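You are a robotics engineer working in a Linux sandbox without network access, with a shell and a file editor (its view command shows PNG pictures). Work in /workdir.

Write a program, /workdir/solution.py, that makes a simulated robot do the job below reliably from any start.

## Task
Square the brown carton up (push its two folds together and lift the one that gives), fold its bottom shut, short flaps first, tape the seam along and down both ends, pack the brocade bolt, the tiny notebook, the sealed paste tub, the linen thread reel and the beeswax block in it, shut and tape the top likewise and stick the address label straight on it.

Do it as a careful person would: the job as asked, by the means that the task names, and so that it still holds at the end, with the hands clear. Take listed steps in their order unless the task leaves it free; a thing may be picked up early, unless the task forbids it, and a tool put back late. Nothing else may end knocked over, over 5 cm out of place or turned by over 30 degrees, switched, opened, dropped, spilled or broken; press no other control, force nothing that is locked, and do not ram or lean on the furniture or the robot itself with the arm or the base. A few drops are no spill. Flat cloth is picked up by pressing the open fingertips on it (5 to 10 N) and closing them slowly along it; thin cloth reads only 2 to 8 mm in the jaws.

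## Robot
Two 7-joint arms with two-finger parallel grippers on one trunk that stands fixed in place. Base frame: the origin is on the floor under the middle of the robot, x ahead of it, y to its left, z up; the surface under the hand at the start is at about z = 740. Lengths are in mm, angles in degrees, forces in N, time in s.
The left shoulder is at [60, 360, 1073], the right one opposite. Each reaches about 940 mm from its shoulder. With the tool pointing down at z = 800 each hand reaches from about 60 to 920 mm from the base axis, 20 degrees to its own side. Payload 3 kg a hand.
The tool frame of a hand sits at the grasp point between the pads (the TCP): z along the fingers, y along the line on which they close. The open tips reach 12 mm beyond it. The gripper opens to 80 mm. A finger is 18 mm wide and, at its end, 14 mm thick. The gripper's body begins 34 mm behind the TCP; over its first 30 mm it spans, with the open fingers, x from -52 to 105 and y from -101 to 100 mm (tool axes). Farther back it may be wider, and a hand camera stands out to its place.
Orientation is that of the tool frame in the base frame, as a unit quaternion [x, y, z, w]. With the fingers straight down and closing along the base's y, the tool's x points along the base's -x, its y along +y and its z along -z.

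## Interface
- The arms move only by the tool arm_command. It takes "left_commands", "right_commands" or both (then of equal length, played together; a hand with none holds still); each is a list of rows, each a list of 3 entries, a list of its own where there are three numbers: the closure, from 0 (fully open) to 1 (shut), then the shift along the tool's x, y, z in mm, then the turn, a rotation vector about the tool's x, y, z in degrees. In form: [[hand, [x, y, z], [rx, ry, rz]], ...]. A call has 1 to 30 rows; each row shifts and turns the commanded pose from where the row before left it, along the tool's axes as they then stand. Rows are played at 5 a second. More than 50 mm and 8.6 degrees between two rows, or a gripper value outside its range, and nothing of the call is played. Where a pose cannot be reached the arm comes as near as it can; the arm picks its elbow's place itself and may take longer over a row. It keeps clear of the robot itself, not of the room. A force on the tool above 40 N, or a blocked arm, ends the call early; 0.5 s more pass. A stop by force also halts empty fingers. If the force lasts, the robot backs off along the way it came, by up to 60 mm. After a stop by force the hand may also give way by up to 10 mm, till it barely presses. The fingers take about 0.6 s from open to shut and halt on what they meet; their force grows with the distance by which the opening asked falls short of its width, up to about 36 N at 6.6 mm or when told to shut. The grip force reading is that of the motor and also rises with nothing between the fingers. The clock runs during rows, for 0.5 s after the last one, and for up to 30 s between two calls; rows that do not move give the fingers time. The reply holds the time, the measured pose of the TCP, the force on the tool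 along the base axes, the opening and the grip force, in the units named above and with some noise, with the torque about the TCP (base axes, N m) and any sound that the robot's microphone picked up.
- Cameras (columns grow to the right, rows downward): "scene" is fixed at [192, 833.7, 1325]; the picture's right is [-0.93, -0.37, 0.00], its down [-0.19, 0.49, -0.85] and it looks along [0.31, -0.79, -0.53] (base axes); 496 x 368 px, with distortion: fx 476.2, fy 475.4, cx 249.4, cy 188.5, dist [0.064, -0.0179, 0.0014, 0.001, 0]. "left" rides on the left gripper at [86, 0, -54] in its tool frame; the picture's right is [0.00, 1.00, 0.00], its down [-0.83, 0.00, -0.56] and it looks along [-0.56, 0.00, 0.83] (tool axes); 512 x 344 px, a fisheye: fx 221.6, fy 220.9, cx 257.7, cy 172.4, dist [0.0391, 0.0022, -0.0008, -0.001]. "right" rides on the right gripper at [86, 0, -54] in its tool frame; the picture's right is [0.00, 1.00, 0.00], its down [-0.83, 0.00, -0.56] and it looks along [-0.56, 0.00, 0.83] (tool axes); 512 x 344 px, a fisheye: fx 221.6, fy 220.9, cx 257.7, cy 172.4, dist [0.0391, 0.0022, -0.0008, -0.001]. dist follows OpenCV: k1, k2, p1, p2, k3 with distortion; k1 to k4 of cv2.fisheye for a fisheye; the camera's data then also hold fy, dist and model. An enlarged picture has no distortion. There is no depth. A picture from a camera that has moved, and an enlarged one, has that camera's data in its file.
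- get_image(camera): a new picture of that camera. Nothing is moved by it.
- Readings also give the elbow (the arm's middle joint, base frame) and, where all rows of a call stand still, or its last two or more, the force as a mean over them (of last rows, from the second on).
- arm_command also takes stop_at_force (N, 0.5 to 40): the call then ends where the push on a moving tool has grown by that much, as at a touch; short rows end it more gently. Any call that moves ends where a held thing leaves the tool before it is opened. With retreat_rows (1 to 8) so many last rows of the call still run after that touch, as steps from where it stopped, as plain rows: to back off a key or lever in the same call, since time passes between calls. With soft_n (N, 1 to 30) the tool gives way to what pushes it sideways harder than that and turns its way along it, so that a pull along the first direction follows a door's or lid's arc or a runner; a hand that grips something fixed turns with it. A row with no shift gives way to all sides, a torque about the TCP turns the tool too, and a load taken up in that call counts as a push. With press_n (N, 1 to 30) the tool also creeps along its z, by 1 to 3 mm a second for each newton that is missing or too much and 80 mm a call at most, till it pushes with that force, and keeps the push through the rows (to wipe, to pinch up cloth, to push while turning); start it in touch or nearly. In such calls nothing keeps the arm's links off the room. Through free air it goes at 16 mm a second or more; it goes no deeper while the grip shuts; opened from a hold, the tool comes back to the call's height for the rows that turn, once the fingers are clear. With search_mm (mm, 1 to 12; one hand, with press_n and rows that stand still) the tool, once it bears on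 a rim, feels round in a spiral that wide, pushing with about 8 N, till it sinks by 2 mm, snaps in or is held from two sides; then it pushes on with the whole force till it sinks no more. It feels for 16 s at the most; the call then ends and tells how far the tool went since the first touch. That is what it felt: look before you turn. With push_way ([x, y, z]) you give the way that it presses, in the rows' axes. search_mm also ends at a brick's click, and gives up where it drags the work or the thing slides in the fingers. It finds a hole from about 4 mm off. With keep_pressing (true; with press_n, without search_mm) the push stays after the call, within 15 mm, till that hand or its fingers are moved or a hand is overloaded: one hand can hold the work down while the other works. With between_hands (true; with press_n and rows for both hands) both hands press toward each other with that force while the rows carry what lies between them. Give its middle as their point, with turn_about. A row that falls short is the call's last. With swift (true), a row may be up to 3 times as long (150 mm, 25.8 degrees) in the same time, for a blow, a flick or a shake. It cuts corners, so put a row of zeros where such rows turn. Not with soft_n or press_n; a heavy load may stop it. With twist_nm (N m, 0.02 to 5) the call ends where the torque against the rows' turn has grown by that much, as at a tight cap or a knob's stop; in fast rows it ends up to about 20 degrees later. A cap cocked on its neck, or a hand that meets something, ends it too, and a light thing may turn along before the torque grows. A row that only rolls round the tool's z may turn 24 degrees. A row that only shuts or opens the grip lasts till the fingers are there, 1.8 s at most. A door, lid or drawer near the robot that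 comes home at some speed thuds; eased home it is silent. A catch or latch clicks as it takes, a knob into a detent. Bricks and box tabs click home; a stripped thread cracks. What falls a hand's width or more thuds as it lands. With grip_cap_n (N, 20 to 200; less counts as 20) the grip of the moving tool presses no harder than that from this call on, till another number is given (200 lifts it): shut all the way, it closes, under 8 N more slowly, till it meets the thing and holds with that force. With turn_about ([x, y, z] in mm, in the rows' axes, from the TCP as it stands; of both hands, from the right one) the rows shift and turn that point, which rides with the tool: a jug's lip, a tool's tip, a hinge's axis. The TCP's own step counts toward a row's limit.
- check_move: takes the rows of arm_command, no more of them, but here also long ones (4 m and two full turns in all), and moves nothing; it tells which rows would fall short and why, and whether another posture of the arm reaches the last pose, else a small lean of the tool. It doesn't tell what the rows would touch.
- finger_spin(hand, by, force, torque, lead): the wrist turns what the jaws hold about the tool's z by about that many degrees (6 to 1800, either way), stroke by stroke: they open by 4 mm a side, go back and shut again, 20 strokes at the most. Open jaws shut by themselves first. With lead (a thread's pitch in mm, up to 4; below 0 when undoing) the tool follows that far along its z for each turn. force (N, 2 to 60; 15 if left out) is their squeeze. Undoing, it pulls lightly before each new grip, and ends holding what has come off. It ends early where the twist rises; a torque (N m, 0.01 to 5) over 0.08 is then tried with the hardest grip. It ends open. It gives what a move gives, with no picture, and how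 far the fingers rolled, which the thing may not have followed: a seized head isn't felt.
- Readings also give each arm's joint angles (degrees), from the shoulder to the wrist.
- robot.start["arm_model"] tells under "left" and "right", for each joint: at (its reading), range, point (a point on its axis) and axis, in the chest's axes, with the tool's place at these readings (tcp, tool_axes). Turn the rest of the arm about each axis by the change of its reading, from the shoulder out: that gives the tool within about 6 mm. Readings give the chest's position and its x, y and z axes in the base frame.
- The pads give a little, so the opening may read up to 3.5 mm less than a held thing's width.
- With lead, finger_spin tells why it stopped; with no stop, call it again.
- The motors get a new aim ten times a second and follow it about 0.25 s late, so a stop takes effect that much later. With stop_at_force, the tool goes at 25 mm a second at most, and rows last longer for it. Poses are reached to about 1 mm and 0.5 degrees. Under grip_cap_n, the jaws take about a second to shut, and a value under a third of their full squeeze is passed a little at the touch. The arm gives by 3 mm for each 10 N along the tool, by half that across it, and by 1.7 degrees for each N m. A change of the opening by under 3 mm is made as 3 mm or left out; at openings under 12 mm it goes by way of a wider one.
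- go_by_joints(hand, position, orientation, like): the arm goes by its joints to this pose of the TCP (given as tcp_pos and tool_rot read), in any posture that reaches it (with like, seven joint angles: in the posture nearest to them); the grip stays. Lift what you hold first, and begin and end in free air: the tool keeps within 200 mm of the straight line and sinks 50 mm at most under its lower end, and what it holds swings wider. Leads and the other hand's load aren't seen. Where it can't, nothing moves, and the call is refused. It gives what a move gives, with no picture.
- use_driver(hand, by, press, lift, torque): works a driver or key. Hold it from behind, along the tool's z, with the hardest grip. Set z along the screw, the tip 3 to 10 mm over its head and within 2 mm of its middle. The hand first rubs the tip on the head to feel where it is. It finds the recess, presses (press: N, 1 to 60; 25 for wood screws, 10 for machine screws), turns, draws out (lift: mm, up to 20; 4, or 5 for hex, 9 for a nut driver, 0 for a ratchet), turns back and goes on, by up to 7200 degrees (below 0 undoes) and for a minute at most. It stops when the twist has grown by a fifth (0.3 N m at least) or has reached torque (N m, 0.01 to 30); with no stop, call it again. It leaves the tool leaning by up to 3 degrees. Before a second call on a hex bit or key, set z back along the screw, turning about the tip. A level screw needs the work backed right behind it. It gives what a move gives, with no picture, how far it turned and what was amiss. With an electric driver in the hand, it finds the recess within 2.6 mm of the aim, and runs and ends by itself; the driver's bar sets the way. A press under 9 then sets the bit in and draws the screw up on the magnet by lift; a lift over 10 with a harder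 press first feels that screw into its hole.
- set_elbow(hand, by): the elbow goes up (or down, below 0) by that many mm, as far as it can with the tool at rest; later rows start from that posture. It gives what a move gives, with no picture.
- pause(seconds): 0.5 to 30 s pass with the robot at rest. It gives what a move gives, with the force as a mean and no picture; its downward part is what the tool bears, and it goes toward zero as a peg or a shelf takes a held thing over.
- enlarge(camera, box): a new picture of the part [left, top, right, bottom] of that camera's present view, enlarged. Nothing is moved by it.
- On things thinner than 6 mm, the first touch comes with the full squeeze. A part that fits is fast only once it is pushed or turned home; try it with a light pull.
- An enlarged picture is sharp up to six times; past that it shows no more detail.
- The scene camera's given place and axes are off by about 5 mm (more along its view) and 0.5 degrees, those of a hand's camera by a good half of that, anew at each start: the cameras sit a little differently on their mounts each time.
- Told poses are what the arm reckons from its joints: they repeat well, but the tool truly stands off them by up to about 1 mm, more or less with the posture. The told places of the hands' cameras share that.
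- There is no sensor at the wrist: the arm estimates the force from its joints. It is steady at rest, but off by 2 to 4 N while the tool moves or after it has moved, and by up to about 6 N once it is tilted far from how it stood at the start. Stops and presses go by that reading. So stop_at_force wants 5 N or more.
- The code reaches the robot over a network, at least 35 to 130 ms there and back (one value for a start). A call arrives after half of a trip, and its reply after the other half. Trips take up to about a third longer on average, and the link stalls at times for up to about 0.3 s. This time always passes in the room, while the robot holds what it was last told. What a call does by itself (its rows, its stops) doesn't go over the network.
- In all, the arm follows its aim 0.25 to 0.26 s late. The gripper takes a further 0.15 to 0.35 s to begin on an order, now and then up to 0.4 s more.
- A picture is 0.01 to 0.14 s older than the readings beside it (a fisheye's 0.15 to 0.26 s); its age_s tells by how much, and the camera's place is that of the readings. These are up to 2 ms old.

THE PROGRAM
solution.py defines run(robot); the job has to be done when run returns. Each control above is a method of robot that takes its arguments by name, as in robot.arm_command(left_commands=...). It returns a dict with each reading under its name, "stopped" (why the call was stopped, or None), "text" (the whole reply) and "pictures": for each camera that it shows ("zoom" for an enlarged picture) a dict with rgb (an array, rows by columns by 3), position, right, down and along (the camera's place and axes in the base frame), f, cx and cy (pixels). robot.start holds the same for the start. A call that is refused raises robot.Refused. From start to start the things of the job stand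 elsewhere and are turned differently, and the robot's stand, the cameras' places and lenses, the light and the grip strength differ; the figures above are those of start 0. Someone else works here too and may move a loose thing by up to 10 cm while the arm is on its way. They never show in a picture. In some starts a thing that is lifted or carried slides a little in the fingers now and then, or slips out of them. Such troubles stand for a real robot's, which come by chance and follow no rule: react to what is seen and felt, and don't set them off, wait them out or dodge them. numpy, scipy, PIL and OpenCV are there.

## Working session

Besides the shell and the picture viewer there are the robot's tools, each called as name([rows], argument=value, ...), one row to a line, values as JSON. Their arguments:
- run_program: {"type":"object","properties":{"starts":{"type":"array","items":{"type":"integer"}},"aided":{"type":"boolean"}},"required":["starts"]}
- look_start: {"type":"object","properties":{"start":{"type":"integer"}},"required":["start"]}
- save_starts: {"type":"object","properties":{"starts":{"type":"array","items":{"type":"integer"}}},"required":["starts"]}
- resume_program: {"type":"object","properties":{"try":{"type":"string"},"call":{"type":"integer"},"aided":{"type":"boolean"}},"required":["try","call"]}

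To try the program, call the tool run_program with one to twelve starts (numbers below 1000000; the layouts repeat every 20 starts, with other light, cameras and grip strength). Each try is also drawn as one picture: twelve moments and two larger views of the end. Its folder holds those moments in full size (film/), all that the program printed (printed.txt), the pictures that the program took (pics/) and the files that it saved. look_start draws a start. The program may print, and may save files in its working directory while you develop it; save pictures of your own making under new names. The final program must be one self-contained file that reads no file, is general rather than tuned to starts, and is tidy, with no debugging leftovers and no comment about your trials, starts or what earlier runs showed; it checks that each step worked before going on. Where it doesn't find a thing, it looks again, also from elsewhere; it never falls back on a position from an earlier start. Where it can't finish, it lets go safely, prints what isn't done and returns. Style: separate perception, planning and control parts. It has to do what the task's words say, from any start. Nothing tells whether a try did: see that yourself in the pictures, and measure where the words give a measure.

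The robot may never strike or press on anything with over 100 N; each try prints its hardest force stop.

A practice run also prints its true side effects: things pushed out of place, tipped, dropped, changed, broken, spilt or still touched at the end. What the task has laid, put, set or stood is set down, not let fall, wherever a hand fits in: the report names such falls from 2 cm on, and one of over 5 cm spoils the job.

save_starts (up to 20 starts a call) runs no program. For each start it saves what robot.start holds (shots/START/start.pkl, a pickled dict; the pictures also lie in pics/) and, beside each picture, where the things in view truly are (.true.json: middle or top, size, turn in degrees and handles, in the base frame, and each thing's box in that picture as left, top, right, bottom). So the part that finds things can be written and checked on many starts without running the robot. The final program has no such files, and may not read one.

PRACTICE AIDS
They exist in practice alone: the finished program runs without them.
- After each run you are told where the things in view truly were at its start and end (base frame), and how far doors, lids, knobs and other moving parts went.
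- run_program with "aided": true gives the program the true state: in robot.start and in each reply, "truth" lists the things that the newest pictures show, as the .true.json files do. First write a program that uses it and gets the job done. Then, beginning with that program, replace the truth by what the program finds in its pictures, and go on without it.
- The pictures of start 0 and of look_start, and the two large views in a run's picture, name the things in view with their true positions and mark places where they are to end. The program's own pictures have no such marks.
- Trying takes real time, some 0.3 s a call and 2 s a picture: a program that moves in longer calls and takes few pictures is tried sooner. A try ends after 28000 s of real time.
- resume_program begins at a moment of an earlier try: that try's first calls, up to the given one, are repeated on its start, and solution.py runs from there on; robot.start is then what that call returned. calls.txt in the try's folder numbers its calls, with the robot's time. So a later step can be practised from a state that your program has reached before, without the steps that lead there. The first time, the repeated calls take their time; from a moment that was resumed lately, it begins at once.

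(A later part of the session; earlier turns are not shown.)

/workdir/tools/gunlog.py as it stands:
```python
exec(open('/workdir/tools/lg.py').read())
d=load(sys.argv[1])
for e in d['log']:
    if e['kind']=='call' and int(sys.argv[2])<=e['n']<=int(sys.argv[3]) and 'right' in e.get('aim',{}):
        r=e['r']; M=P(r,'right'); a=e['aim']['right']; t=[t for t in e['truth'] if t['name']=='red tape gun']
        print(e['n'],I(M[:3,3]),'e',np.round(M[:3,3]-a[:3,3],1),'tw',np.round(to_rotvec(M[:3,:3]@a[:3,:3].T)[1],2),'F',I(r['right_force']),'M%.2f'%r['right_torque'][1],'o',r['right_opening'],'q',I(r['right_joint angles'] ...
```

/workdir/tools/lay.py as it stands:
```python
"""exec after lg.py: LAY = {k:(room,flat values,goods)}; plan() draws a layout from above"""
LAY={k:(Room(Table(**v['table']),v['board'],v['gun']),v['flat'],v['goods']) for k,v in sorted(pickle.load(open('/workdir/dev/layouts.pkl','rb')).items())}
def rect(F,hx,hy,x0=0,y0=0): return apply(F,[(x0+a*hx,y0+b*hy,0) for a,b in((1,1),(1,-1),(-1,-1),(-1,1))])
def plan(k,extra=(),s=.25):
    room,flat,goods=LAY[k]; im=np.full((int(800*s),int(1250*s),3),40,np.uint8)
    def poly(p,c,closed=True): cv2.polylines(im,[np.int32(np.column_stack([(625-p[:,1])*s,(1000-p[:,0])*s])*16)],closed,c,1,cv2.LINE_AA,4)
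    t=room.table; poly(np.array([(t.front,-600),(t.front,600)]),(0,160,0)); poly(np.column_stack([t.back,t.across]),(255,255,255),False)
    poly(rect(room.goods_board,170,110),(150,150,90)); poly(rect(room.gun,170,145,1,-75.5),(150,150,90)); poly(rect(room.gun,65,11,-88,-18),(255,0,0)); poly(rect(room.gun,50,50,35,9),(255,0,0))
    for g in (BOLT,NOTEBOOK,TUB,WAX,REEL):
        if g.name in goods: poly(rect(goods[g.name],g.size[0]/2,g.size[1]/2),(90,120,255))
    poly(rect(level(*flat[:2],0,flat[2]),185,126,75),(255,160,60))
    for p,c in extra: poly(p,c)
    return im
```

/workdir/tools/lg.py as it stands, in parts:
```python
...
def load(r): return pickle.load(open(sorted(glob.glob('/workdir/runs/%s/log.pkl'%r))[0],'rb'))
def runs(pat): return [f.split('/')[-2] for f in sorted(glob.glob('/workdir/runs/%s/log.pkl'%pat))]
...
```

run_program(starts=[4,9,2,5,6,10,13,16], aided=true)

```text
start 4: the program ran to its end; ended at 764 s after 308 calls; force stops 0; side effects: none; picture: runs/062_start4/film.png
truly, at the start (base frame, mm): brown carton middle [466.0, -34.0, 742.0], turned -89.0 degrees; brocade bolt middle [571.0, 343.0, 758.0], turned -56.0 degrees; brown carton inside top [421.0, -35.0, 818.0], turned -89.0 degrees; tiny notebook middle [660.0, 286.0, 755.0], turned -62.0 degrees; sealed paste tub middle [571.0, 230.0, 765.0], turned -58.0 degrees; linen thread reel middle [485.0, 170.0, 765.0], turned -58.0 degrees; beeswax block middle [455.0, 264.0, 756.0], turned -50.0 degrees; address label middle [543.0, -523.0, 821.0], turned -89.0 degrees; brown carton back wall middle [469.0, -184.0, 751.0], turned to 178.0 degrees (shut 90.0, open 0.0); brown carton back top flap middle [558.0, -183.0, 751.0], turned to 0.0 degrees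 (shut 90.0, open 0.0); brown carton right top flap middle [554.0, -218.0, 744.0], turned to -0.0 degrees (shut 90.0, open 0.0); brown carton right wall middle [469.0, -219.0, 744.0], turned to 2.0 degrees (shut 90.0, open 0.0); brown carton front top flap middle [555.0, -33.0, 742.0], turned to 0.0 degrees (shut 90.0, open 0.0); brown carton left top flap middle [550.0, 2.0, 748.0], turned to 0.0 degrees (shut 90.0, open 0.0); brown carton left wall middle [465.0, 1.0, 748.0], turned to 2.0 degrees (shut 90.0, open 0.0); brown carton back bottom flap middle [380.0, -186.0, 751.0], turned to 0.0 degrees (shut 90.0, open 0.0)
truly, at the end (base frame, mm): brown carton middle [514.0, -83.0, 792.0], turned -178.0 degrees; address label middle [511.0, -47.0, 845.0], turned -88.0 degrees; brown carton back top flap middle [505.0, 32.0, 843.0], turned to 90.4 degrees (shut 90.0, open 0.0); brown carton front top flap middle [513.0, -45.0, 843.0], turned to 90.4 degrees (shut 90.0, open 0.0); brown carton right top flap middle [435.0, -7.0, 837.0], turned to 92.6 degrees (shut 90.0, open 0.0); brown carton left top flap middle [583.0, -6.0, 836.0], turned to 94.2 degrees (shut 90.0, open 0.0); brown carton back wall middle [504.0, 71.0, 792.0], turned to 92.5 degrees (shut 90.0, open 0.0); brown carton left wall middle [621.0, -3.0, 792.0], turned to 87.5 degrees (shut 90.0, open 0.0); brown carton right wall middle [397.0, -9.0, 792.0], turned to 87.5 degrees (shut 90.0, open 0.0); brown carton front bottom flap middle [513.0, -45.0, 742.0], turned to 90.0 degrees (shut 90.0, open 0.0); goods board middle [538.0, 284.0, 743.0], turned -62.0 degrees
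truly, parts that move: brown carton back wall turns from 90 (shut) to 0 (open) degrees: 178 at the start, 45 to 178 on the way, 92.5 at the end; brown carton back top flap turns from 90 (shut) to 0 (open) degrees: 0 at the start, -151.1 to 90.4 on the way, 90.4 at the end; brown carton right top flap turns from 90 (shut) to 0 (open) degrees: -0 at the start, -0 to 155.9 on the way, 92.6 at the end; brown carton right wall turns from 90 (shut) to 0 (open) degrees: 2 at the start, 2 to 135 on the way, 87.5 at the end; brown carton front top flap turns from 90 (shut) to 0 (open) degrees: 0 at the start, -151.1 to 90.4 on the way, 90.4 at the end; brown carton left top flap turns from 90 (shut) to 0 (open) degrees: 0 at the start, 0 to 158.6 on the way, 94.2 at the end; brown carton left wall turns from 90 (shut) to 0 (open) degrees: 2 at the start, 2 to 102.2 on the way, 87.5 at the end; brown carton back bottom flap turns from 90 (shut) to 0 (open) degrees: 0 at the start, 0 to 90.4 on the way, 90 at the end
  #154 brocade bolt off [-9 -4  0  0]
  #206 linen thread reel off None
all steps done
clock 762 real 1276

start 9: the program ran to its end; ended at 399 s after 151 calls; force stops 2, the hardest at 42 N; side effects: kit board was pushed out of place; picture: runs/062_start9/film.png
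truly, at the start (base frame, mm): brown carton middle [670.0, 23.0, 742.0], turned -83.0 degrees; brocade bolt middle [714.0, 277.0, 758.0], turned 146.0 degrees; brown carton inside top [626.0, 17.0, 818.0], turned -83.0 degrees; tiny notebook middle [610.0, 296.0, 755.0], turned 140.0 degrees; sealed paste tub middle [672.0, 381.0, 765.0], turned 144.0 degrees; linen thread reel middle [729.0, 469.0, 765.0], turned 144.0 degrees; beeswax block middle [792.0, 394.0, 756.0], turned 152.0 degrees; address label middle [748.0, -477.0, 821.0], turned -93.0 degrees; brown carton back bottom flap middle [601.0, -137.0, 751.0], turned to 0.0 degrees (shut 90.0, open 0.0); brown carton front bottom flap middle [582.0, 12.0, 742.0], turned to 0.0 degrees (shut 90.0, open 0.0); brown carton left bottom flap middle [582.0, 47.0, 748.0], turned to 0.0 degrees (shut 90.0, open 0.0); brown carton right bottom flap middle [609.0, -171.0, 744.0], turned to -0.0 degrees (shut 90.0, open 0.0); brown carton back wall middle [689.0, -126.0, 751.0], turned to 178.0 degrees (shut 90.0, open 0.0); brown carton left wall middle [666.0, 58.0, 748.0], turned to 2.0 degrees (shut 90.0, open 0.0); brown carton right wall middle [693.0, -161.0, 744.0], turned to 2.0 degrees (shut 90.0, open 0.0); goods board middle [715.0, 356.0, 743.0], turned 144.0 degrees
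truly, at the end (base frame, mm): brown carton middle [704.0, 19.0, 866.0], turned 38.0 degrees; brocade bolt middle [691.0, 333.0, 758.0], turned 138.0 degrees; brown carton inside top [657.0, 80.0, 911.0], turned 38.0 degrees; tiny notebook middle [591.0, 365.0, 755.0], turned 132.0 degrees; sealed paste tub middle [664.0, 440.0, 765.0], turned 136.0 degrees; beeswax block middle [784.0, 437.0, 756.0], turned 144.0 degrees; address label middle [748.0, -477.0, 821.0], turned -93.0 degrees; brown carton left bottom flap middle [603.0, 36.0, 912.0], turned to 91.6 degrees (shut 90.0, open 0.0); brown carton front bottom flap middle [681.0, 50.0, 917.0], turned to 90.3 degrees (shut 90.0, open 0.0); brown carton back bottom flap middle [639.0, 114.0, 917.0], turned to 90.5 degrees (shut 90.0, open 0.0); brown carton left wall middle [572.0, 14.0, 866.0], turned to 87.4 degrees (shut 90.0, open 0.0); brown carton right bottom flap middle [717.0, 129.0, 908.0], turned to 97.3 degrees (shut 90.0, open 0.0); brown carton back wall middle [615.0, 145.0, 866.0], turned to 92.6 degrees (shut 90.0, open 0.0); brown carton right wall middle [748.0, 151.0, 866.0], turned to 87.4 degrees (shut 90.0, open 0.0); brown carton left top flap middle [572.0, 14.0, 781.0], turned to 0.6 degrees (shut 90.0, open 0.0); red tape gun middle [770.0, -363.0, 775.0], turned 5.0 degrees
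truly, parts that move: brown carton back bottom flap turns from 90 (shut) to 0 (open) degrees: 0 at the start, 0 to 90.5 on the way, 90.5 at the end; brown carton front bottom flap turns from 90 (shut) to 0 (open) degrees: 0 at the start, -0.2 to 90.4 on the way, 90.3 at the end; brown carton left bottom flap turns from 90 (shut) to 0 (open) degrees: 0 at the start, 0 to 148.2 on the way, 91.6 at the end; brown carton right bottom flap turns from 90 (shut) to 0 (open) degrees: -0 at the start, -0 to 163.8 on the way, 97.3 at the end; brown carton back wall turns from 90 (shut) to 0 (open) degrees: 178 at the start, 45 to 178 on the way, 92.6 at the end; brown carton left wall turns from 90 (shut) to 0 (open) degrees: 2 at the start, 2 to 99.5 on the way, 87.4 at the end; brown carton right wall turns from 90 (shut) to 0 (open) degrees: 2 at the start, 2 to 135 on the way, 87.4 at the end; brown carton left top flap turns from 90 (shut) to 0 (open) degrees: 0 at the start, -0.1 to 0.6 on the way, 0.6 at the end
Trouble while trying to tape its bottom: the right hand fell short
   (call 107)
Trouble while withdrawing the right hand: the right hand fell short
Trouble while trying to tape its bottom: stopped in row 9 (right hand): the force on the tool passed its limit at 40 N (the readings are from after the stop); the commanded pose is now the measured one
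   (call 122)
Trouble while withdrawing the right hand: the fingers missed the gun's handle
  #145 handle [ 0.  -0.3  3.1  0.  -3.7 -0.1]
Trouble while trying to tape its bottom: the fingers met something beside the gun
   (call 146)
FAILED step 5 tape its bottom
clock 399 real 685

start 2: the program ran to its end; ended at 407 s after 174 calls; force stops 1, the hardest at 44 N; side effects: none; picture: runs/062_start2/film.png
truly, at the start (base frame, mm): brown carton middle [487.0, 177.0, 742.0], turned -93.0 degrees; brocade bolt middle [665.0, 402.0, 758.0], turned 104.0 degrees; brown carton inside top [443.0, 179.0, 818.0], turned -93.0 degrees; tiny notebook middle [600.0, 485.0, 755.0], turned 98.0 degrees; sealed paste tub middle [703.0, 507.0, 765.0], turned 102.0 degrees; linen thread reel middle [804.0, 535.0, 765.0], turned 102.0 degrees; beeswax block middle [800.0, 437.0, 756.0], turned 110.0 degrees; address label middle [558.0, -369.0, 821.0], turned -95.0 degrees; brown carton back top flap middle [569.0, 23.0, 751.0], turned to 0.0 degrees (shut 90.0, open 0.0); red tape gun middle [582.0, -217.0, 775.0], turned -5.0 degrees; brown carton back wall middle [480.0, 27.0, 751.0], turned to 178.0 degrees (shut 90.0, open 0.0); carton leaflet middle [881.0, 38.0, 873.0], turned -88.0 degrees; brown carton front top flap middle [576.0, 172.0, 742.0], turned to 0.0 degrees (shut 90.0, open 0.0); brown carton back bottom flap middle [391.0, 31.0, 751.0], turned to 0.0 degrees (shut 90.0, open 0.0); brown carton left bottom flap middle [404.0, 216.0, 748.0], turned to 0.0 degrees (shut 90.0, open 0.0); brown carton left top flap middle [574.0, 208.0, 748.0], turned to 0.0 degrees (shut 90.0, open 0.0)
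truly, at the end (base frame, mm): brown carton middle [545.0, 30.0, 866.0], turned 7.0 degrees; brocade bolt middle [665.0, 402.0, 758.0], turned 104.0 degrees; brown carton inside top [536.0, 106.0, 911.0], turned 7.0 degrees; tiny notebook middle [600.0, 485.0, 755.0], turned 98.0 degrees; sealed paste tub middle [703.0, 507.0, 765.0], turned 102.0 degrees; linen thread reel middle [804.0, 535.0, 765.0], turned 102.0 degrees; beeswax block middle [800.0, 437.0, 756.0], turned 110.0 degrees; address label middle [558.0, -369.0, 821.0], turned -95.0 degrees; brown carton left bottom flap middle [465.0, 96.0, 912.0], turned to 91.5 degrees (shut 90.0, open 0.0); brown carton front bottom flap middle [540.0, 68.0, 917.0], turned to 90.4 degrees (shut 90.0, open 0.0); brown carton back bottom flap middle [535.0, 145.0, 917.0], turned to 90.5 degrees (shut 90.0, open 0.0); brown carton left wall middle [427.0, 92.0, 866.0], turned to 88.4 degrees (shut 90.0, open 0.0); brown carton right bottom flap middle [611.0, 116.0, 911.0], turned to 93.5 degrees (shut 90.0, open 0.0); brown carton back wall middle [530.0, 183.0, 866.0], turned to 91.6 degrees (shut 90.0, open 0.0); brown carton right wall middle [649.0, 120.0, 866.0], turned to 88.4 degrees (shut 90.0, open 0.0); brown carton left top flap middle [427.0, 92.0, 782.0], turned to -0.0 degrees (shut 90.0, open 0.0)
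truly, parts that move: brown carton back top flap turns from 90 (shut) to 0 (open) degrees: 0 at the start, -0.4 to 0.7 on the way, -0.4 at the end; brown carton back wall turns from 90 (shut) to 0 (open) degrees: 178 at the start, 49 to 178 on the way, 91.6 at the end; brown carton front top flap turns from 90 (shut) to 0 (open) degrees: 0 at the start, 0 to 2.4 on the way, 2.3 at the end; brown carton back bottom flap turns from 90 (shut) to 0 (open) degrees: 0 at the start, 0 to 90.5 on the way, 90.5 at the end; brown carton left bottom flap turns from 90 (shut) to 0 (open) degrees: 0 at the start, 0 to 152.9 on the way, 91.5 at the end; brown carton left top flap turns from 90 (shut) to 0 (open) degrees: 0 at the start, 0 to 0 on the way, -0 at the end; brown carton front bottom flap turns from 90 (shut) to 0 (open) degrees: 0 at the start, 0 to 90.4 on the way, 90.4 at the end; brown carton left wall turns from 90 (shut) to 0 (open) degrees: 2 at the start, 2 to 103 on the way, 88.4 at the end
Trouble while trying to tape its bottom: stopped in row 4 (right hand): the force on the tool passed its limit at 44 N (the readings are from after the stop); the commanded pose is now the measured one
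   (call 93)
Trouble while trying to tape its bottom: the right hand fell short
   (call 126)
Trouble while trying to tape its bottom: the right hand fell short
   (call 159)
FAILED step 5 tape its bottom
clock 407 real 731

start 5: the program ran to its end; ended at 369 s after 158 calls; force stops 2, the hardest at 43 N; side effects: kit gun is still touched; picture: runs/062_start5/film.png
truly, at the start (base frame, mm): brown carton middle [608.0, 148.0, 742.0], turned -60.0 degrees; brocade bolt middle [766.0, 501.0, 758.0], turned -74.0 degrees; brown carton inside top [569.0, 126.0, 818.0], turned -60.0 degrees; tiny notebook middle [832.0, 419.0, 755.0], turned -80.0 degrees; sealed paste tub middle [730.0, 394.0, 765.0], turned -76.0 degrees; linen thread reel middle [630.0, 364.0, 765.0], turned -76.0 degrees; beeswax block middle [631.0, 463.0, 756.0], turned -68.0 degrees; address label middle [648.0, -396.0, 821.0], turned -78.0 degrees; brown carton back bottom flap middle [606.0, -26.0, 751.0], turned to 0.0 degrees (shut 90.0, open 0.0); brown carton front bottom flap middle [531.0, 104.0, 742.0], turned to 0.0 degrees (shut 90.0, open 0.0); brown carton left bottom flap middle [517.0, 136.0, 748.0], turned to 0.0 degrees (shut 90.0, open 0.0); brown carton right bottom flap middle [627.0, -54.0, 744.0], turned to -0.0 degrees (shut 90.0, open 0.0); brown carton left wall middle [590.0, 179.0, 748.0], turned to 2.0 degrees (shut 90.0, open 0.0); red tape gun middle [625.0, -244.0, 775.0], turned 12.0 degrees; brown carton back wall middle [683.0, 18.0, 751.0], turned to 178.0 degrees (shut 90.0, open 0.0); brown carton left top flap middle [664.0, 221.0, 748.0], turned to 0.0 degrees (shut 90.0, open 0.0)
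truly, at the end (base frame, mm): brown carton middle [576.0, 22.0, 866.0], turned 6.0 degrees; brown carton inside top [568.0, 98.0, 911.0], turned 6.0 degrees; sealed paste tub middle [730.0, 394.0, 765.0], turned -76.0 degrees; linen thread reel middle [630.0, 364.0, 765.0], turned -76.0 degrees; beeswax block middle [631.0, 463.0, 756.0], turned -68.0 degrees; address label middle [648.0, -396.0, 821.0], turned -78.0 degrees; red tape gun middle [582.0, -314.0, 774.0], turned 114.0 degrees; taping board middle [643.0, -318.0, 743.0], turned -78.0 degrees; brown carton left bottom flap middle [496.0, 90.0, 912.0], turned to 91.8 degrees (shut 90.0, open 0.0); brown carton front bottom flap middle [572.0, 60.0, 917.0], turned to 90.4 degrees (shut 90.0, open 0.0); brown carton back bottom flap middle [567.0, 137.0, 917.0], turned to 90.5 degrees (shut 90.0, open 0.0); label feeder middle [680.0, -389.0, 783.0], turned -78.0 degrees; brown carton left wall middle [458.0, 86.0, 866.0], turned to 88.7 degrees (shut 90.0, open 0.0); brown carton right bottom flap middle [643.0, 107.0, 909.0], turned to 97.0 degrees (shut 90.0, open 0.0); brown carton back wall middle [563.0, 175.0, 866.0], turned to 91.3 degrees (shut 90.0, open 0.0); brown carton front top flap middle [576.0, 23.0, 778.0], turned to 1.6 degrees (shut 90.0, open 0.0)
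truly, parts that move: brown carton back bottom flap turns from 90 (shut) to 0 (open) degrees: 0 at the start, -0.7 to 90.5 on the way, 90.5 at the end; brown carton front bottom flap turns from 90 (shut) to 0 (open) degrees: 0 at the start, -0.7 to 90.4 on the way, 90.4 at the end; brown carton left bottom flap turns from 90 (shut) to 0 (open) degrees: 0 at the start, 0 to 149.3 on the way, 91.8 at the end; brown carton right bottom flap turns from 90 (shut) to 0 (open) degrees: -0 at the start, -0 to 163.6 on the way, 97 at the end; brown carton left wall turns from 90 (shut) to 0 (open) degrees: 2 at the start, 2 to 97.2 on the way, 88.7 at the end; brown carton back wall turns from 90 (shut) to 0 (open) degrees: 178 at the start, 47.2 to 178 on the way, 91.3 at the end; brown carton left top flap turns from 90 (shut) to 0 (open) degrees: 0 at the start, 0 to 1.3 on the way, 1.2 at the end; brown carton front top flap turns from 90 (shut) to 0 (open) degrees: 0 at the start, -0.5 to 2.3 on the way, 1.6 at the end
Trouble while trying to tape its bottom: stopped in row 4 (right hand): the force on the tool passed its limit at 43 N (the readings are from after the stop); the commanded pose is now the measured one
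   (call 102)
Trouble while trying to tape its bottom: the right hand fell short
   (call 135)
Trouble while withdrawing the right hand: the right hand fell short
Trouble while trying to tape its bottom: the tape gun is not to be seen
   (call 151)
Trouble while withdrawing the right hand: stopped in row 9 (right hand): the force on the tool passed its limit at 40 N (the readings are from after the stop); the commanded pose is now the measured one
FAILED step 5 tape its bottom
clock 369 real 657

start 6: the program ran to its end; ended at 469 s after 205 calls; force stops 1, the hardest at 40 N; side effects: none; picture: runs/062_start6/film.png
truly, at the start (base frame, mm): brown carton middle [559.0, 60.0, 742.0], turned -100.0 degrees; brocade bolt middle [574.0, 503.0, 758.0], turned -19.0 degrees; brown carton inside top [515.0, 68.0, 818.0], turned -100.0 degrees; tiny notebook middle [679.0, 510.0, 755.0], turned -25.0 degrees; sealed paste tub middle [641.0, 413.0, 765.0], turned -21.0 degrees; linen thread reel middle [607.0, 313.0, 765.0], turned -21.0 degrees; beeswax block middle [528.0, 370.0, 756.0], turned -13.0 degrees; address label middle [536.0, -442.0, 821.0], turned -88.0 degrees; goods board middle [592.0, 426.0, 743.0], turned -21.0 degrees; brown carton back wall middle [532.0, -87.0, 751.0], turned to 178.0 degrees (shut 90.0, open 0.0); brown carton back top flap middle [619.0, -103.0, 751.0], turned to 0.0 degrees (shut 90.0, open 0.0); brown carton front top flap middle [646.0, 44.0, 742.0], turned to 0.0 degrees (shut 90.0, open 0.0); brown carton left top flap middle [649.0, 79.0, 748.0], turned to 0.0 degrees (shut 90.0, open 0.0); brown carton left wall middle [565.0, 95.0, 748.0], turned to 2.0 degrees (shut 90.0, open 0.0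); brown carton back bottom flap middle [444.0, -71.0, 751.0], turned to 0.0 degrees (shut 90.0, open 0.0); brown carton left bottom flap middle [482.0, 110.0, 748.0], turned to 0.0 degrees (shut 90.0, open 0.0)
truly, at the end (base frame, mm): brown carton middle [583.0, 25.0, 866.0], turned 20.0 degrees; brocade bolt middle [574.0, 503.0, 758.0], turned -19.0 degrees; brown carton inside top [557.0, 97.0, 911.0], turned 20.0 degrees; tiny notebook middle [679.0, 510.0, 755.0], turned -25.0 degrees; sealed paste tub middle [641.0, 413.0, 765.0], turned -21.0 degrees; linen thread reel middle [607.0, 313.0, 765.0], turned -21.0 degrees; beeswax block middle [528.0, 370.0, 756.0], turned -13.0 degrees; address label middle [536.0, -442.0, 821.0], turned -88.0 degrees; brown carton left bottom flap middle [490.0, 72.0, 912.0], turned to 92.1 degrees (shut 90.0, open 0.0); brown carton front bottom flap middle [570.0, 61.0, 917.0], turned to 90.4 degrees (shut 90.0, open 0.0); brown carton back bottom flap middle [548.0, 135.0, 917.0], turned to 90.5 degrees (shut 90.0, open 0.0); brown carton left wall middle [454.0, 60.0, 866.0], turned to 88.0 degrees (shut 90.0, open 0.0); brown carton right bottom flap middle [628.0, 124.0, 908.0], turned to 97.4 degrees (shut 90.0, open 0.0); brown carton back wall middle [535.0, 171.0, 866.0], turned to 92.0 degrees (shut 90.0, open 0.0); brown carton right wall middle [664.0, 136.0, 866.0], turned to 88.0 degrees (shut 90.0, open 0.0); brown carton left top flap middle [454.0, 60.0, 782.0], turned to 0.0 degrees (shut 90.0, open 0.0)
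truly, parts that move: brown carton back wall turns from 90 (shut) to 0 (open) degrees: 178 at the start, 47.8 to 178 on the way, 92 at the end; brown carton back top flap turns from 90 (shut) to 0 (open) degrees: 0 at the start, -1.3 to 0.3 on the way, -0.1 at the end; brown carton front top flap turns from 90 (shut) to 0 (open) degrees: 0 at the start, 0 to 2.1 on the way, 1.5 at the end; brown carton left top flap turns from 90 (shut) to 0 (open) degrees: 0 at the start, 0 to 0 on the way, 0 at the end; brown carton left wall turns from 90 (shut) to 0 (open) degrees: 2 at the start, 2 to 97.1 on the way, 88 at the end; brown carton back bottom flap turns from 90 (shut) to 0 (open) degrees: 0 at the start, -1 to 90.6 on the way, 90.5 at the end; brown carton left bottom flap turns from 90 (shut) to 0 (open) degrees: 0 at the start, 0 to 150.1 on the way, 92.1 at the end; brown carton front bottom flap turns from 90 (shut) to 0 (open) degrees: 0 at the start, -1.4 to 90.4 on the way, 90.4 at the end
  #120 tape cover (np.float64(1.0), np.float64(0.75))
Trouble while trying to tape its bottom: the tape has a gap or a short end
   (call 120)
Trouble while trying to tape its bottom: stopped in row 3 (left hand): the force on the tool passed its limit at 40 N (the readings are from after the stop); the commanded pose is now the measured one
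   (call 157)
Trouble while trying to tape its bottom: the right hand fell short
   (call 190)
FAILED step 5 tape its bottom
clock 469 real 842

start 10: the program ran to its end; ended at 133 s after 55 calls; force stops 0; side effects: none; picture: runs/062_start10/film.png
truly, at the start (base frame, mm): brown carton middle [434.0, 43.0, 742.0], turned -70.0 degrees; brocade bolt middle [419.0, 359.0, 758.0], turned 80.0 degrees; brown carton inside top [392.0, 28.0, 818.0], turned -70.0 degrees; tiny notebook middle [394.0, 461.0, 755.0], turned 74.0 degrees; sealed paste tub middle [497.0, 439.0, 765.0], turned 78.0 degrees; linen thread reel middle [601.0, 422.0, 765.0], turned 78.0 degrees; beeswax block middle [557.0, 334.0, 756.0], turned 86.0 degrees; address label middle [499.0, -523.0, 821.0], turned -75.0 degrees; goods board middle [492.0, 389.0, 743.0], turned 78.0 degrees; carton leaflet middle [776.0, -22.0, 873.0], turned -85.0 degrees; brown carton back top flap middle [568.0, -69.0, 751.0], turned to 0.0 degrees (shut 90.0, open 0.0); brown carton right top flap middle [576.0, -103.0, 744.0], turned to -0.0 degrees (shut 90.0, open 0.0); brown carton back wall middle [484.0, -99.0, 751.0], turned to 178.0 degrees (shut 90.0, open 0.0); brown carton right wall middle [496.0, -132.0, 744.0], turned to 2.0 degrees (shut 90.0, open 0.0); brown carton back bottom flap middle [401.0, -128.0, 751.0], turned to 0.0 degrees (shut 90.0, open 0.0); brown carton right bottom flap middle [416.0, -160.0, 744.0], turned to -0.0 degrees (shut 90.0, open 0.0)
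truly, at the end (base frame, mm): brown carton middle [427.0, 56.0, 742.0], turned -70.0 degrees; brocade bolt middle [419.0, 359.0, 758.0], turned 80.0 degrees; tiny notebook middle [394.0, 461.0, 755.0], turned 74.0 degrees; sealed paste tub middle [497.0, 439.0, 765.0], turned 78.0 degrees; linen thread reel middle [601.0, 422.0, 765.0], turned 78.0 degrees; beeswax block middle [557.0, 334.0, 756.0], turned 86.0 degrees; address label middle [499.0, -523.0, 821.0], turned -75.0 degrees; brown carton left wall middle [391.0, 157.0, 819.0], turned to 86.1 degrees (shut 90.0, open 0.0); brown carton right wall middle [466.0, -54.0, 818.0], turned to 86.1 degrees (shut 90.0, open 0.0); brown carton left bottom flap middle [311.0, 129.0, 819.0], turned to 0.0 degrees (shut 90.0, open 0.0); brown carton right bottom flap middle [386.0, -82.0, 818.0], turned to 0.0 degrees (shut 90.0, open 0.0); brown carton left top flap middle [471.0, 185.0, 819.0], turned to 0.0 degrees (shut 90.0, open 0.0); brown carton right top flap middle [546.0, -25.0, 818.0], turned to -0.0 degrees (shut 90.0, open 0.0); brown carton back wall middle [431.0, 47.0, 895.0], turned to 93.9 degrees (shut 90.0, open 0.0); brown carton back bottom flap middle [347.0, 17.0, 895.0], turned to 0.0 degrees (shut 90.0, open 0.0); brown carton back top flap middle [514.0, 77.0, 895.0], turned to 0.0 degrees (shut 90.0, open 0.0)
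truly, parts that move: brown carton back top flap turns from 90 (shut) to 0 (open) degrees: 0 at the start, 0 to 0 on the way, 0 at the end; brown carton right top flap turns from 90 (shut) to 0 (open) degrees: -0 at the start, -0 to -0 on the way, -0 at the end; brown carton back wall turns from 90 (shut) to 0 (open) degrees: 178 at the start, 47.7 to 178 on the way, 93.9 at the end; brown carton right wall turns from 90 (shut) to 0 (open) degrees: 2 at the start, 2 to 132.3 on the way, 86.1 at the end; brown carton back bottom flap turns from 90 (shut) to 0 (open) degrees: 0 at the start, 0 to 0 on the way, 0 at the end; brown carton right bottom flap turns from 90 (shut) to 0 (open) degrees: -0 at the start, -0 to -0 on the way, 0 at the end; brown carton left wall turns from 90 (shut) to 0 (open) degrees: 2 at the start, 2 to 102.3 on the way, 86.1 at the end; brown carton front bottom flap turns from 90 (shut) to 0 (open) degrees: 0 at the start, 0 to 0.2 on the way, 0.2 at the end
Trouble while trying to stand it bottom up: the left and right hand fell short
   (call 34)
Trouble while trying to stand it bottom up: the left and right hand fell short
   (call 43)
Trouble while trying to stand it bottom up: the left and right hand fell short
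   (call 52)
FAILED step 2 stand it bottom up
clock 133 real 171

start 13: the program ran to its end; ended at 699 s after 290 calls; force stops 0; side effects: brocade bolt was let fall 2 cm into its place; picture: runs/062_start13/film.png
truly, at the start (base frame, mm): brown carton middle [538.0, 124.0, 742.0], turned -106.0 degrees; brocade bolt middle [594.0, 387.0, 758.0], turned 179.0 degrees; brown carton inside top [495.0, 136.0, 818.0], turned -106.0 degrees; tiny notebook middle [497.0, 347.0, 755.0], turned 173.0 degrees; sealed paste tub middle [502.0, 451.0, 765.0], turned 177.0 degrees; linen thread reel middle [503.0, 557.0, 765.0], turned 177.0 degrees; beeswax block middle [596.0, 527.0, 756.0], turned -175.0 degrees; address label middle [548.0, -416.0, 821.0], turned -92.0 degrees; brown carton back wall middle [497.0, -20.0, 751.0], turned to 178.0 degrees (shut 90.0, open 0.0); brown carton back bottom flap middle [411.0, 4.0, 751.0], turned to 0.0 degrees (shut 90.0, open 0.0); brown carton right bottom flap middle [405.0, -30.0, 744.0], turned to -0.0 degrees (shut 90.0, open 0.0); brown carton back top flap middle [582.0, -45.0, 751.0], turned to 0.0 degrees (shut 90.0, open 0.0); brown carton front bottom flap middle [453.0, 149.0, 742.0], turned to 0.0 degrees (shut 90.0, open 0.0); brown carton front top flap middle [623.0, 99.0, 742.0], turned to 0.0 degrees (shut 90.0, open 0.0); brown carton left wall middle [548.0, 158.0, 748.0], turned to 2.0 degrees (shut 90.0, open 0.0); red tape gun middle [563.0, -263.0, 775.0], turned -2.0 degrees
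truly, at the end (base frame, mm): brown carton middle [449.0, 8.0, 792.0], turned -176.0 degrees; address label middle [447.0, 45.0, 845.0], turned -87.0 degrees; brown carton front top flap middle [447.0, 46.0, 843.0], turned to 90.4 degrees (shut 90.0, open 0.0); brown carton back top flap middle [436.0, 123.0, 843.0], turned to 90.4 degrees (shut 90.0, open 0.0); brown carton right top flap middle [368.0, 81.0, 837.0], turned to 92.9 degrees (shut 90.0, open 0.0); brown carton left top flap middle [515.0, 88.0, 836.0], turned to 94.2 degrees (shut 90.0, open 0.0); brown carton back wall middle [433.0, 161.0, 792.0], turned to 92.5 degrees (shut 90.0, open 0.0); brown carton right wall middle [330.0, 77.0, 792.0], turned to 87.5 degrees (shut 90.0, open 0.0); brown carton left wall middle [553.0, 92.0, 792.0], turned to 87.5 degrees (shut 90.0, open 0.0); brown carton back bottom flap middle [436.0, 123.0, 742.0], turned to 90.0 degrees (shut 90.0, open 0.0); carton leaflet middle [836.0, 96.0, 873.0], turned -101.0 degrees
truly, parts that move: brown carton back wall turns from 90 (shut) to 0 (open) degrees: 178 at the start, 49.3 to 178 on the way, 92.5 at the end; brown carton back bottom flap turns from 90 (shut) to 0 (open) degrees: 0 at the start, 0 to 90.6 on the way, 90 at the end; brown carton right bottom flap turns from 90 (shut) to 0 (open) degrees: -0 at the start, -0 to 159.9 on the way, 90 at the end; brown carton back top flap turns from 90 (shut) to 0 (open) degrees: 0 at the start, -152 to 90.4 on the way, 90.4 at the end; brown carton front bottom flap turns from 90 (shut) to 0 (open) degrees: 0 at the start, 0 to 90.6 on the way, 90 at the end; brown carton front top flap turns from 90 (shut) to 0 (open) degrees: 0 at the start, -151.1 to 90.5 on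 the way, 90.4 at the end; brown carton left wall turns from 90 (shut) to 0 (open) degrees: 2 at the start, 2 to 97.3 on the way, 87.5 at the end; brown carton left bottom flap turns from 90 (shut) to 0 (open) degrees: 0 at the start, 0 to 151.2 on the way, 89.7 at the end
  #17 brocade bolt off [-1  7  0  0]
  #140 brocade bolt off None
  #226 handle [-0.   0.8  1.2  0.  -2.2 -0.5]
all steps done
clock 696 real 1207

start 16: the program ran to its end; ended at 844 s after 353 calls; force stops 1, the hardest at 41 N; side effects: brocade bolt was let fall 2 cm into its place; picture: runs/062_start16/film.png
truly, at the start (base frame, mm): brown carton middle [620.0, 74.0, 742.0], turned -71.0 degrees; brocade bolt middle [675.0, 309.0, 758.0], turned 97.0 degrees; brown carton inside top [577.0, 60.0, 818.0], turned -71.0 degrees; tiny notebook middle [622.0, 400.0, 755.0], turned 91.0 degrees; sealed paste tub middle [727.0, 408.0, 765.0], turned 95.0 degrees; linen thread reel middle [831.0, 422.0, 765.0], turned 95.0 degrees; beeswax block middle [814.0, 325.0, 756.0], turned 103.0 degrees; address label middle [630.0, -451.0, 821.0], turned -77.0 degrees; brown carton right bottom flap middle [599.0, -128.0, 744.0], turned to -0.0 degrees (shut 90.0, open 0.0); brown carton back bottom flap middle [584.0, -96.0, 751.0], turned to 0.0 degrees (shut 90.0, open 0.0); red tape gun middle [605.0, -299.0, 775.0], turned 13.0 degrees; brown carton back wall middle [668.0, -67.0, 751.0], turned to 178.0 degrees (shut 90.0, open 0.0); brown carton back top flap middle [752.0, -39.0, 751.0], turned to 0.0 degrees (shut 90.0, open 0.0); taping board middle [623.0, -372.0, 743.0], turned -77.0 degrees; brown carton front bottom flap middle [536.0, 45.0, 742.0], turned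 to 0.0 degrees (shut 90.0, open 0.0); label feeder middle [662.0, -443.0, 783.0], turned -77.0 degrees
truly, at the end (base frame, mm): brown carton middle [539.0, 2.0, 792.0], turned -174.0 degrees; address label middle [532.0, 39.0, 845.0], turned -85.0 degrees; brown carton right top flap middle [455.0, 72.0, 838.0], turned to 92.0 degrees (shut 90.0, open 0.0); brown carton front top flap middle [535.0, 40.0, 843.0], turned to 90.4 degrees (shut 90.0, open 0.0); brown carton back top flap middle [521.0, 116.0, 843.0], turned to 90.3 degrees (shut 90.0, open 0.0); brown carton left top flap middle [602.0, 84.0, 836.0], turned to 94.8 degrees (shut 90.0, open 0.0); brown carton right wall middle [417.0, 67.0, 792.0], turned to 87.5 degrees (shut 90.0, open 0.0); brown carton back wall middle [518.0, 154.0, 792.0], turned to 92.5 degrees (shut 90.0, open 0.0); brown carton left wall middle [640.0, 89.0, 792.0], turned to 87.5 degrees (shut 90.0, open 0.0); brown carton right bottom flap middle [455.0, 72.0, 745.0], turned to 89.7 degrees (shut 90.0, open 0.0); brown carton back bottom flap middle [521.0, 116.0, 742.0], turned to 90.0 degrees (shut 90.0, open 0.0); goods board middle [736.0, 359.0, 743.0], turned 95.0 degrees
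truly, parts that move: brown carton right bottom flap turns from 90 (shut) to 0 (open) degrees: -0 at the start, -0 to 161.1 on the way, 89.7 at the end; brown carton back bottom flap turns from 90 (shut) to 0 (open) degrees: 0 at the start, 0 to 90.5 on the way, 90 at the end; brown carton back wall turns from 90 (shut) to 0 (open) degrees: 178 at the start, 48.5 to 178 on the way, 92.5 at the end; brown carton back top flap turns from 90 (shut) to 0 (open) degrees: 0 at the start, -151.5 to 90.4 on the way, 90.3 at the end; brown carton front bottom flap turns from 90 (shut) to 0 (open) degrees: 0 at the start, 0 to 90.5 on the way, 90 at the end; brown carton left wall turns from 90 (shut) to 0 (open) degrees: 2 at the start, 2 to 102.6 on the way, 87.5 at the end; brown carton left bottom flap turns from 90 (shut) to 0 (open) degrees: 0 at the start, 0 to 150.1 on the way, 89.8 at the end; brown carton left top flap turns from 90 (shut) to 0 (open) degrees: 0 at the start, 0 to 159.7 on the way, 94.8 at the end
  #162 brocade bolt off [-24  -4   0   0]
  #206 linen thread reel off None
Trouble while trying to tape its top: stopped in row 10 (right hand): the force on the tool passed its limit at 41 N (the readings are from after the stop); the commanded pose is now the measured one
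   (call 262)
all steps done
clock 842 real 1529
```

```bash
cd /workdir
python3 tools/gunlog.py 062_start2 82 93 | cut -c1-190; python3 tools/lg.py 062_start2 70 78 l; python3 tools/gunlog.py 062_start2 118 126 | cut -c1-150;  echo; python3 tools/gunlog.py 062_start5 92 102 | cut -c1-150; echo; python3 tools/gunlog.py 062_start9 98 107 | cut -c1-150; echo; python3 tools/gunlog.py 062_start6 90 104 | cut -c1-150
```

```text
83 737 87 993 e [-0.5 -0.3 -0.5] tw 0.14 F 0 1 -2 M-0.24 o 21.9 q 5 52 25 78 90 60 74 []
84 729 82 1056 e [ 3.1 -2.   0.5] tw -2.31 F 7 0 -5 M-1.36 o 22.7 q 3 44 27 84 92 57 78 ['heard: rip']
85 640 91 1111 e [ 0.2  0.2 -0.2] tw 0.35 F 1 1 -2 M-0.05 o 21.9 q 0 27 32 102 99 58 48 []
86 639 91 1105 e [0.3 0.2 4.2] tw 0.34 F 1 1 8 M0.08 o 21.9 q 0 28 32 102 99 58 48 ['heard: rip']
87 614 93 1105 e [0.8 0.6 4.2] tw 0.57 F 1 1 7 M0.10 o 21.9 q -1 24 33 107 102 58 45 ['heard: rip']
90 387 101 1108 e [0.5 0.3 3.4] tw -0.06 F 1 1 5 M-0.21 o 21.9 q 3 -9 40 143 128 64 25 ['heard: rip, rip, rip']
91 233 108 1027 e [-0.9  0.4  0.8] tw 0.25 F 1 1 -2 M-0.01 o 21.9 q 7 -17 56 160 153 69 -36 []
92 233 114 977 e [-7.9  1.7  6.5] tw -5.04 F -24 -2 21 M-2.55 o 25.1 q 2 1 60 158 156 70 -66 []
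93 243 113 986 e [-23.7   2.4 -10.7] tw -13.74 F 0 1 -3 M0.06 o 21.9 q 2 -2 60 158 155 70 -57 []
#70 t188 
#72 t192 
#74 t194 
#75 t196 
#76 t198 
#77 t199 
#78 t200 
119 552 -232 787 e [-0.   0.2  0.1] tw -0.0 F 0 0 1 M-0.09 o 44.0 q 4 26 9 134 -11 21 27 []
120 552 -232 787 e [-0.1  0.4  0.3] tw 0.0 F -1 -1 1 M0.29 o 21.9 q 4 26 9 134 -11 21 27 []
121 555 -203 788 e [0.2 1.1 0.5] tw 0.11 F -1 -1 2 M0.06 o 21.9 q 5 27 11 132 -13 22 31 []
122 554 -204 788 e [-0.1  1.   0.8] tw 0.11 F -1 -1 1 M-0.07 o 44.0 q 5 27 11 132 -13 22 31 []
123 555 -204 775 e [0.4 0.6 0.4] tw 0.11 F -1 -1 2 M0.01 o 44.0 q 6 28 10 131 -13 21 32 []
124 554 -204 775 e [-0.5  0.3 -0.1] tw 0.11 F -2 -2 5 M0.34 o 21.9 q 6 28 10 132 -13 21 32 []
125 514 -201 1014 e [-1.2  0.6 -0. ] tw 0.17 F 0 1 -4 M0.41 o 21.9 q -5 17 20 105 8 97 20 []
126 789 119 1094 e [ -2.8 -19.3   7.3] tw -0.72 F -1 2 -3 M-0.19 o 21.9 q 15 78 33 22 59 70 108 []

92 775 74 994 e [0.5 0.1 0.4] tw 0.14 F 1 2 -2 M-0.18 o 22.1 q 2 59 30 68 81 58 79 []
93 767 68 1055 e [ 3.3 -2.4 -0.2] tw -2.52 F 10 -1 -5 M-1.34 o 22.6 q 0 50 33 75 84 54 82 ['heard: rip']
94 677 80 1111 e [ 0.3  0.1 -0.2] tw -0.17 F 2 1 -3 M-0.20 o 22.1 q -6 34 39 96 92 54 50 []
95 676 80 1105 e [0.7 0.1 4.1] tw -0.0 F 3 1 7 M-0.07 o 22.1 q -6 34 39 96 92 54 50 ['heard: rip']
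96 652 81 1104 e [0.7 0.2 3.9] tw -0.0 F 5 1 5 M-0.05 o 22.1 q -8 31 40 101 95 54 47 ['heard: rip']
99 425 94 1107 e [0.5 0.4 2.8] tw -0.18 F 3 1 7 M-0.23 o 22.1 q -10 -5 50 139 125 64 26 ['heard: rip, rip, rip']
100 272 103 1027 e [ 0.7 -0.1  0.5] tw -0.09 F 0 1 -1 M0.02 o 22.1 q -5 -16 63 158 149 71 -35 []
101 271 110 976 e [-7.5  2.2  5.5] tw -5.19 F -25 -3 23 M-2.64 o 25.2 q -13 7 68 155 150 68 -69 []
102 285 107 986 e [-19.4   1.7 -10.7] tw -13.0 F 2 1 -2 M0.15 o 22.6 q -17 4 71 154 149 68 -60 []

100 494 71 1107 e [ 0.1 -1.   2.3] tw -0.08 F -1 0 6 M0.00 o 22.0 q -45 4 81 134 126 56 21 ['heard: rip, rip, rip']
101 344 102 1027 e [-0.2 -1.9  0.2] tw 0.06 F 1 0 -4 M0.28 o 22.0 q -32 -30 86 153 158 75 -24 []
102 353 107 975 e [ 0.6 -0.7  4.3] tw -3.62 F 0 2 10 M-1.81 o 26.6 q -50 -29 105 151 164 79 -40 ['heard: rip']
103 379 101 1001 e [1.1 0.2 4.8] tw -4.76 F -1 2 13 M-2.12 o 28.4 q -51 -22 101 149 156 75 -29 ['heard: rip']
104 390 98 1012 e [0.5 0.3 6. ] tw -4.9 F 1 1 14 M-2.35 o 29.2 q -52 -20 99 148 153 74 -24 []
105 400 96 1019 e [0.7 0.4 6.3] tw -5.35 F -2 2 17 M-2.39 o 29.5 q -53 -19 98 147 151 73 -21 []
106 411 94 1025 e [0.8 0.9 6.9] tw -5.65 F -2 2 18 M-2.62 o 30.6 q -55 -18 99 146 150 73 -17 []
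107 396 94 1024 e [3.  0.1 6.1] tw -6.25 F 4 -1 16 M-3.13 o 33.5 q -52 -14 97 147 148 72 -15 []

90 744 49 1088 e [-1.2 -0.5  1.2] tw -0.11 F 2 1 -4 M-0.19 o 22.0 q 14 40 7 81 97 70 82 []
92 724 50 994 e [-0.1 -0.1 -0.1] tw -0.11 F 0 2 -4 M-0.08 o 22.0 q 13 45 9 85 99 70 72 []
93 716 45 1056 e [ 2.9 -1.6  0. ] tw -1.92 F 9 2 -5 M-1.02 o 23.8 q 13 36 8 91 102 68 80 ['heard: rip']
94 626 54 1111 e [ 0.2  0.3 -0.4] tw 0.11 F 2 1 -4 M-0.02 o 22.0 q 14 20 10 108 104 68 48 []
95 626 53 1106 e [ 1.1 -0.2  5.9] tw 0.17 F 1 0 10 M0.21 o 22.0 q 14 21 10 109 104 69 48 ['heard: rip']
96 601 54 1106 e [ 1.1 -0.3  5.7] tw 0.17 F 4 1 9 M0.22 o 22.0 q 14 17 11 114 106 69 46 ['heard: rip']
99 375 61 1109 e [ 1.1 -0.3  4.6] tw -0.34 F 4 1 8 M-0.32 o 22.0 q 21 -14 18 149 124 66 25 ['heard: rip, rip, rip']
100 221 65 1028 e [ 0.5 -1.   1.2] tw 0.33 F 1 1 -4 M0.27 o 22.0 q 27 -21 34 167 150 69 -37 []
101 222 72 977 e [-6.   0.9  6.5] tw -3.46 F -16 0 13 M-1.74 o 25.1 q 23 -6 38 166 154 74 -63 ['heard: rip']
102 254 70 1002 e [0.5 0.7 5.4] tw -4.23 F 0 1 9 M-1.88 o 27.9 q 22 -10 34 164 148 72 -44 []
103 266 69 1012 e [0.5 0.3 6.6] tw -3.84 F 1 1 9 M-1.99 o 28.6 q 22 -12 33 163 146 71 -36 []
104 277 69 1020 e [0.9 0.9 7.3] tw -4.28 F 1 1 11 M-2.17 o 29.3 q 21 -12 32 162 144 70 -31 []
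```

```bash
cd /workdir; python3 tools/lg.py 062_start10 30 35 q; python3 tools/gunlog.py 062_start16 254 262 | cut -c1-150; python3 - <<'E'
exec(open('/workdir/tools/lg.py').read())
for r in runs('062*'):
    d=load(r); g=[e['r']['right_grasp_force'] for e in d['log'] if e['kind']=='call' and 21.5<e['r'].get('right_opening',0)<22.5]
    print(r,np.median(g) if g else None)
E
```

```text
#30 t79 |L 539 180 1140 e(0 0 -1;0) F(-1 1 0) o0.0 q[-24 -7 37 114 19 78 -117] |R 335 -110 1140 e(0 0 -1;0) F(0 0 0) o79.6 q[44 -44 -3 152 2 56 -14] 
    STEP 2 stand it bottom up
#33 t86 |L 352 269 1049 e(0 0 -1;0) F(0 1 0) o30.0 q[-31 -59 24 172 68 79 -22] |R 508 -170 1050 e(1 0 0;0) F(-1 1 1) o30.0 q[48 -5 -39 130 44 70 -32] 
#34 t88 |L 354 254 1026 e(-8 64 166;48) F(0 0 0) o30.0 q[-57 -70 47 174 90 107 -18] |R 495 -153 1018 e(30 -51 157;42) F(-2 2 1) o30.0 q[47 3 -41 132 59 78 -23] 
    withdraw
254 742 70 984 e [ 2.7 -1.2  2. ] tw -1.44 F 7 -1 -3 M-0.76 o 26.6 q 19 51 1 76 102 74 88 ['heard: rip, snap, rip']
255 653 70 1038 e [0.3 0.  0.2] tw -0.0 F 1 -1 -4 M0.26 o 22.0 q 22 31 1 102 108 71 44 []
256 653 70 1034 e [1.6 0.4 7.2] tw 0.17 F 3 -3 8 M0.43 o 22.0 q 22 31 1 102 108 71 44 ['heard: rip']
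257 628 72 1034 e [1.8 0.6 7.3] tw 0.11 F 2 -2 9 M0.38 o 22.0 q 22 28 2 107 109 71 42 ['heard: rip']
260 402 81 1036 e [1.8 0.6 5.9] tw -0.75 F 1 -3 8 M-0.02 o 22.0 q 28 2 11 144 126 68 14 ['heard: rip, rip, rip']
261 244 88 957 e [-3.3  1.2  4.7] tw -1.17 F -8 -5 7 M-0.30 o 22.0 q 36 3 20 160 147 75 -55 []
262 241 80 908 e [-13.3   0.3  11.9] tw -2.01 F 1 -2 -3 M0.21 o 22.0 q 38 14 14 158 140 82 -77 []
062_start10 None
062_start13 22.0
062_start16 20.9
062_start2 44.05
062_start4 24.9
062_start5 41.0
062_start6 30.0
062_start9 36.1
```

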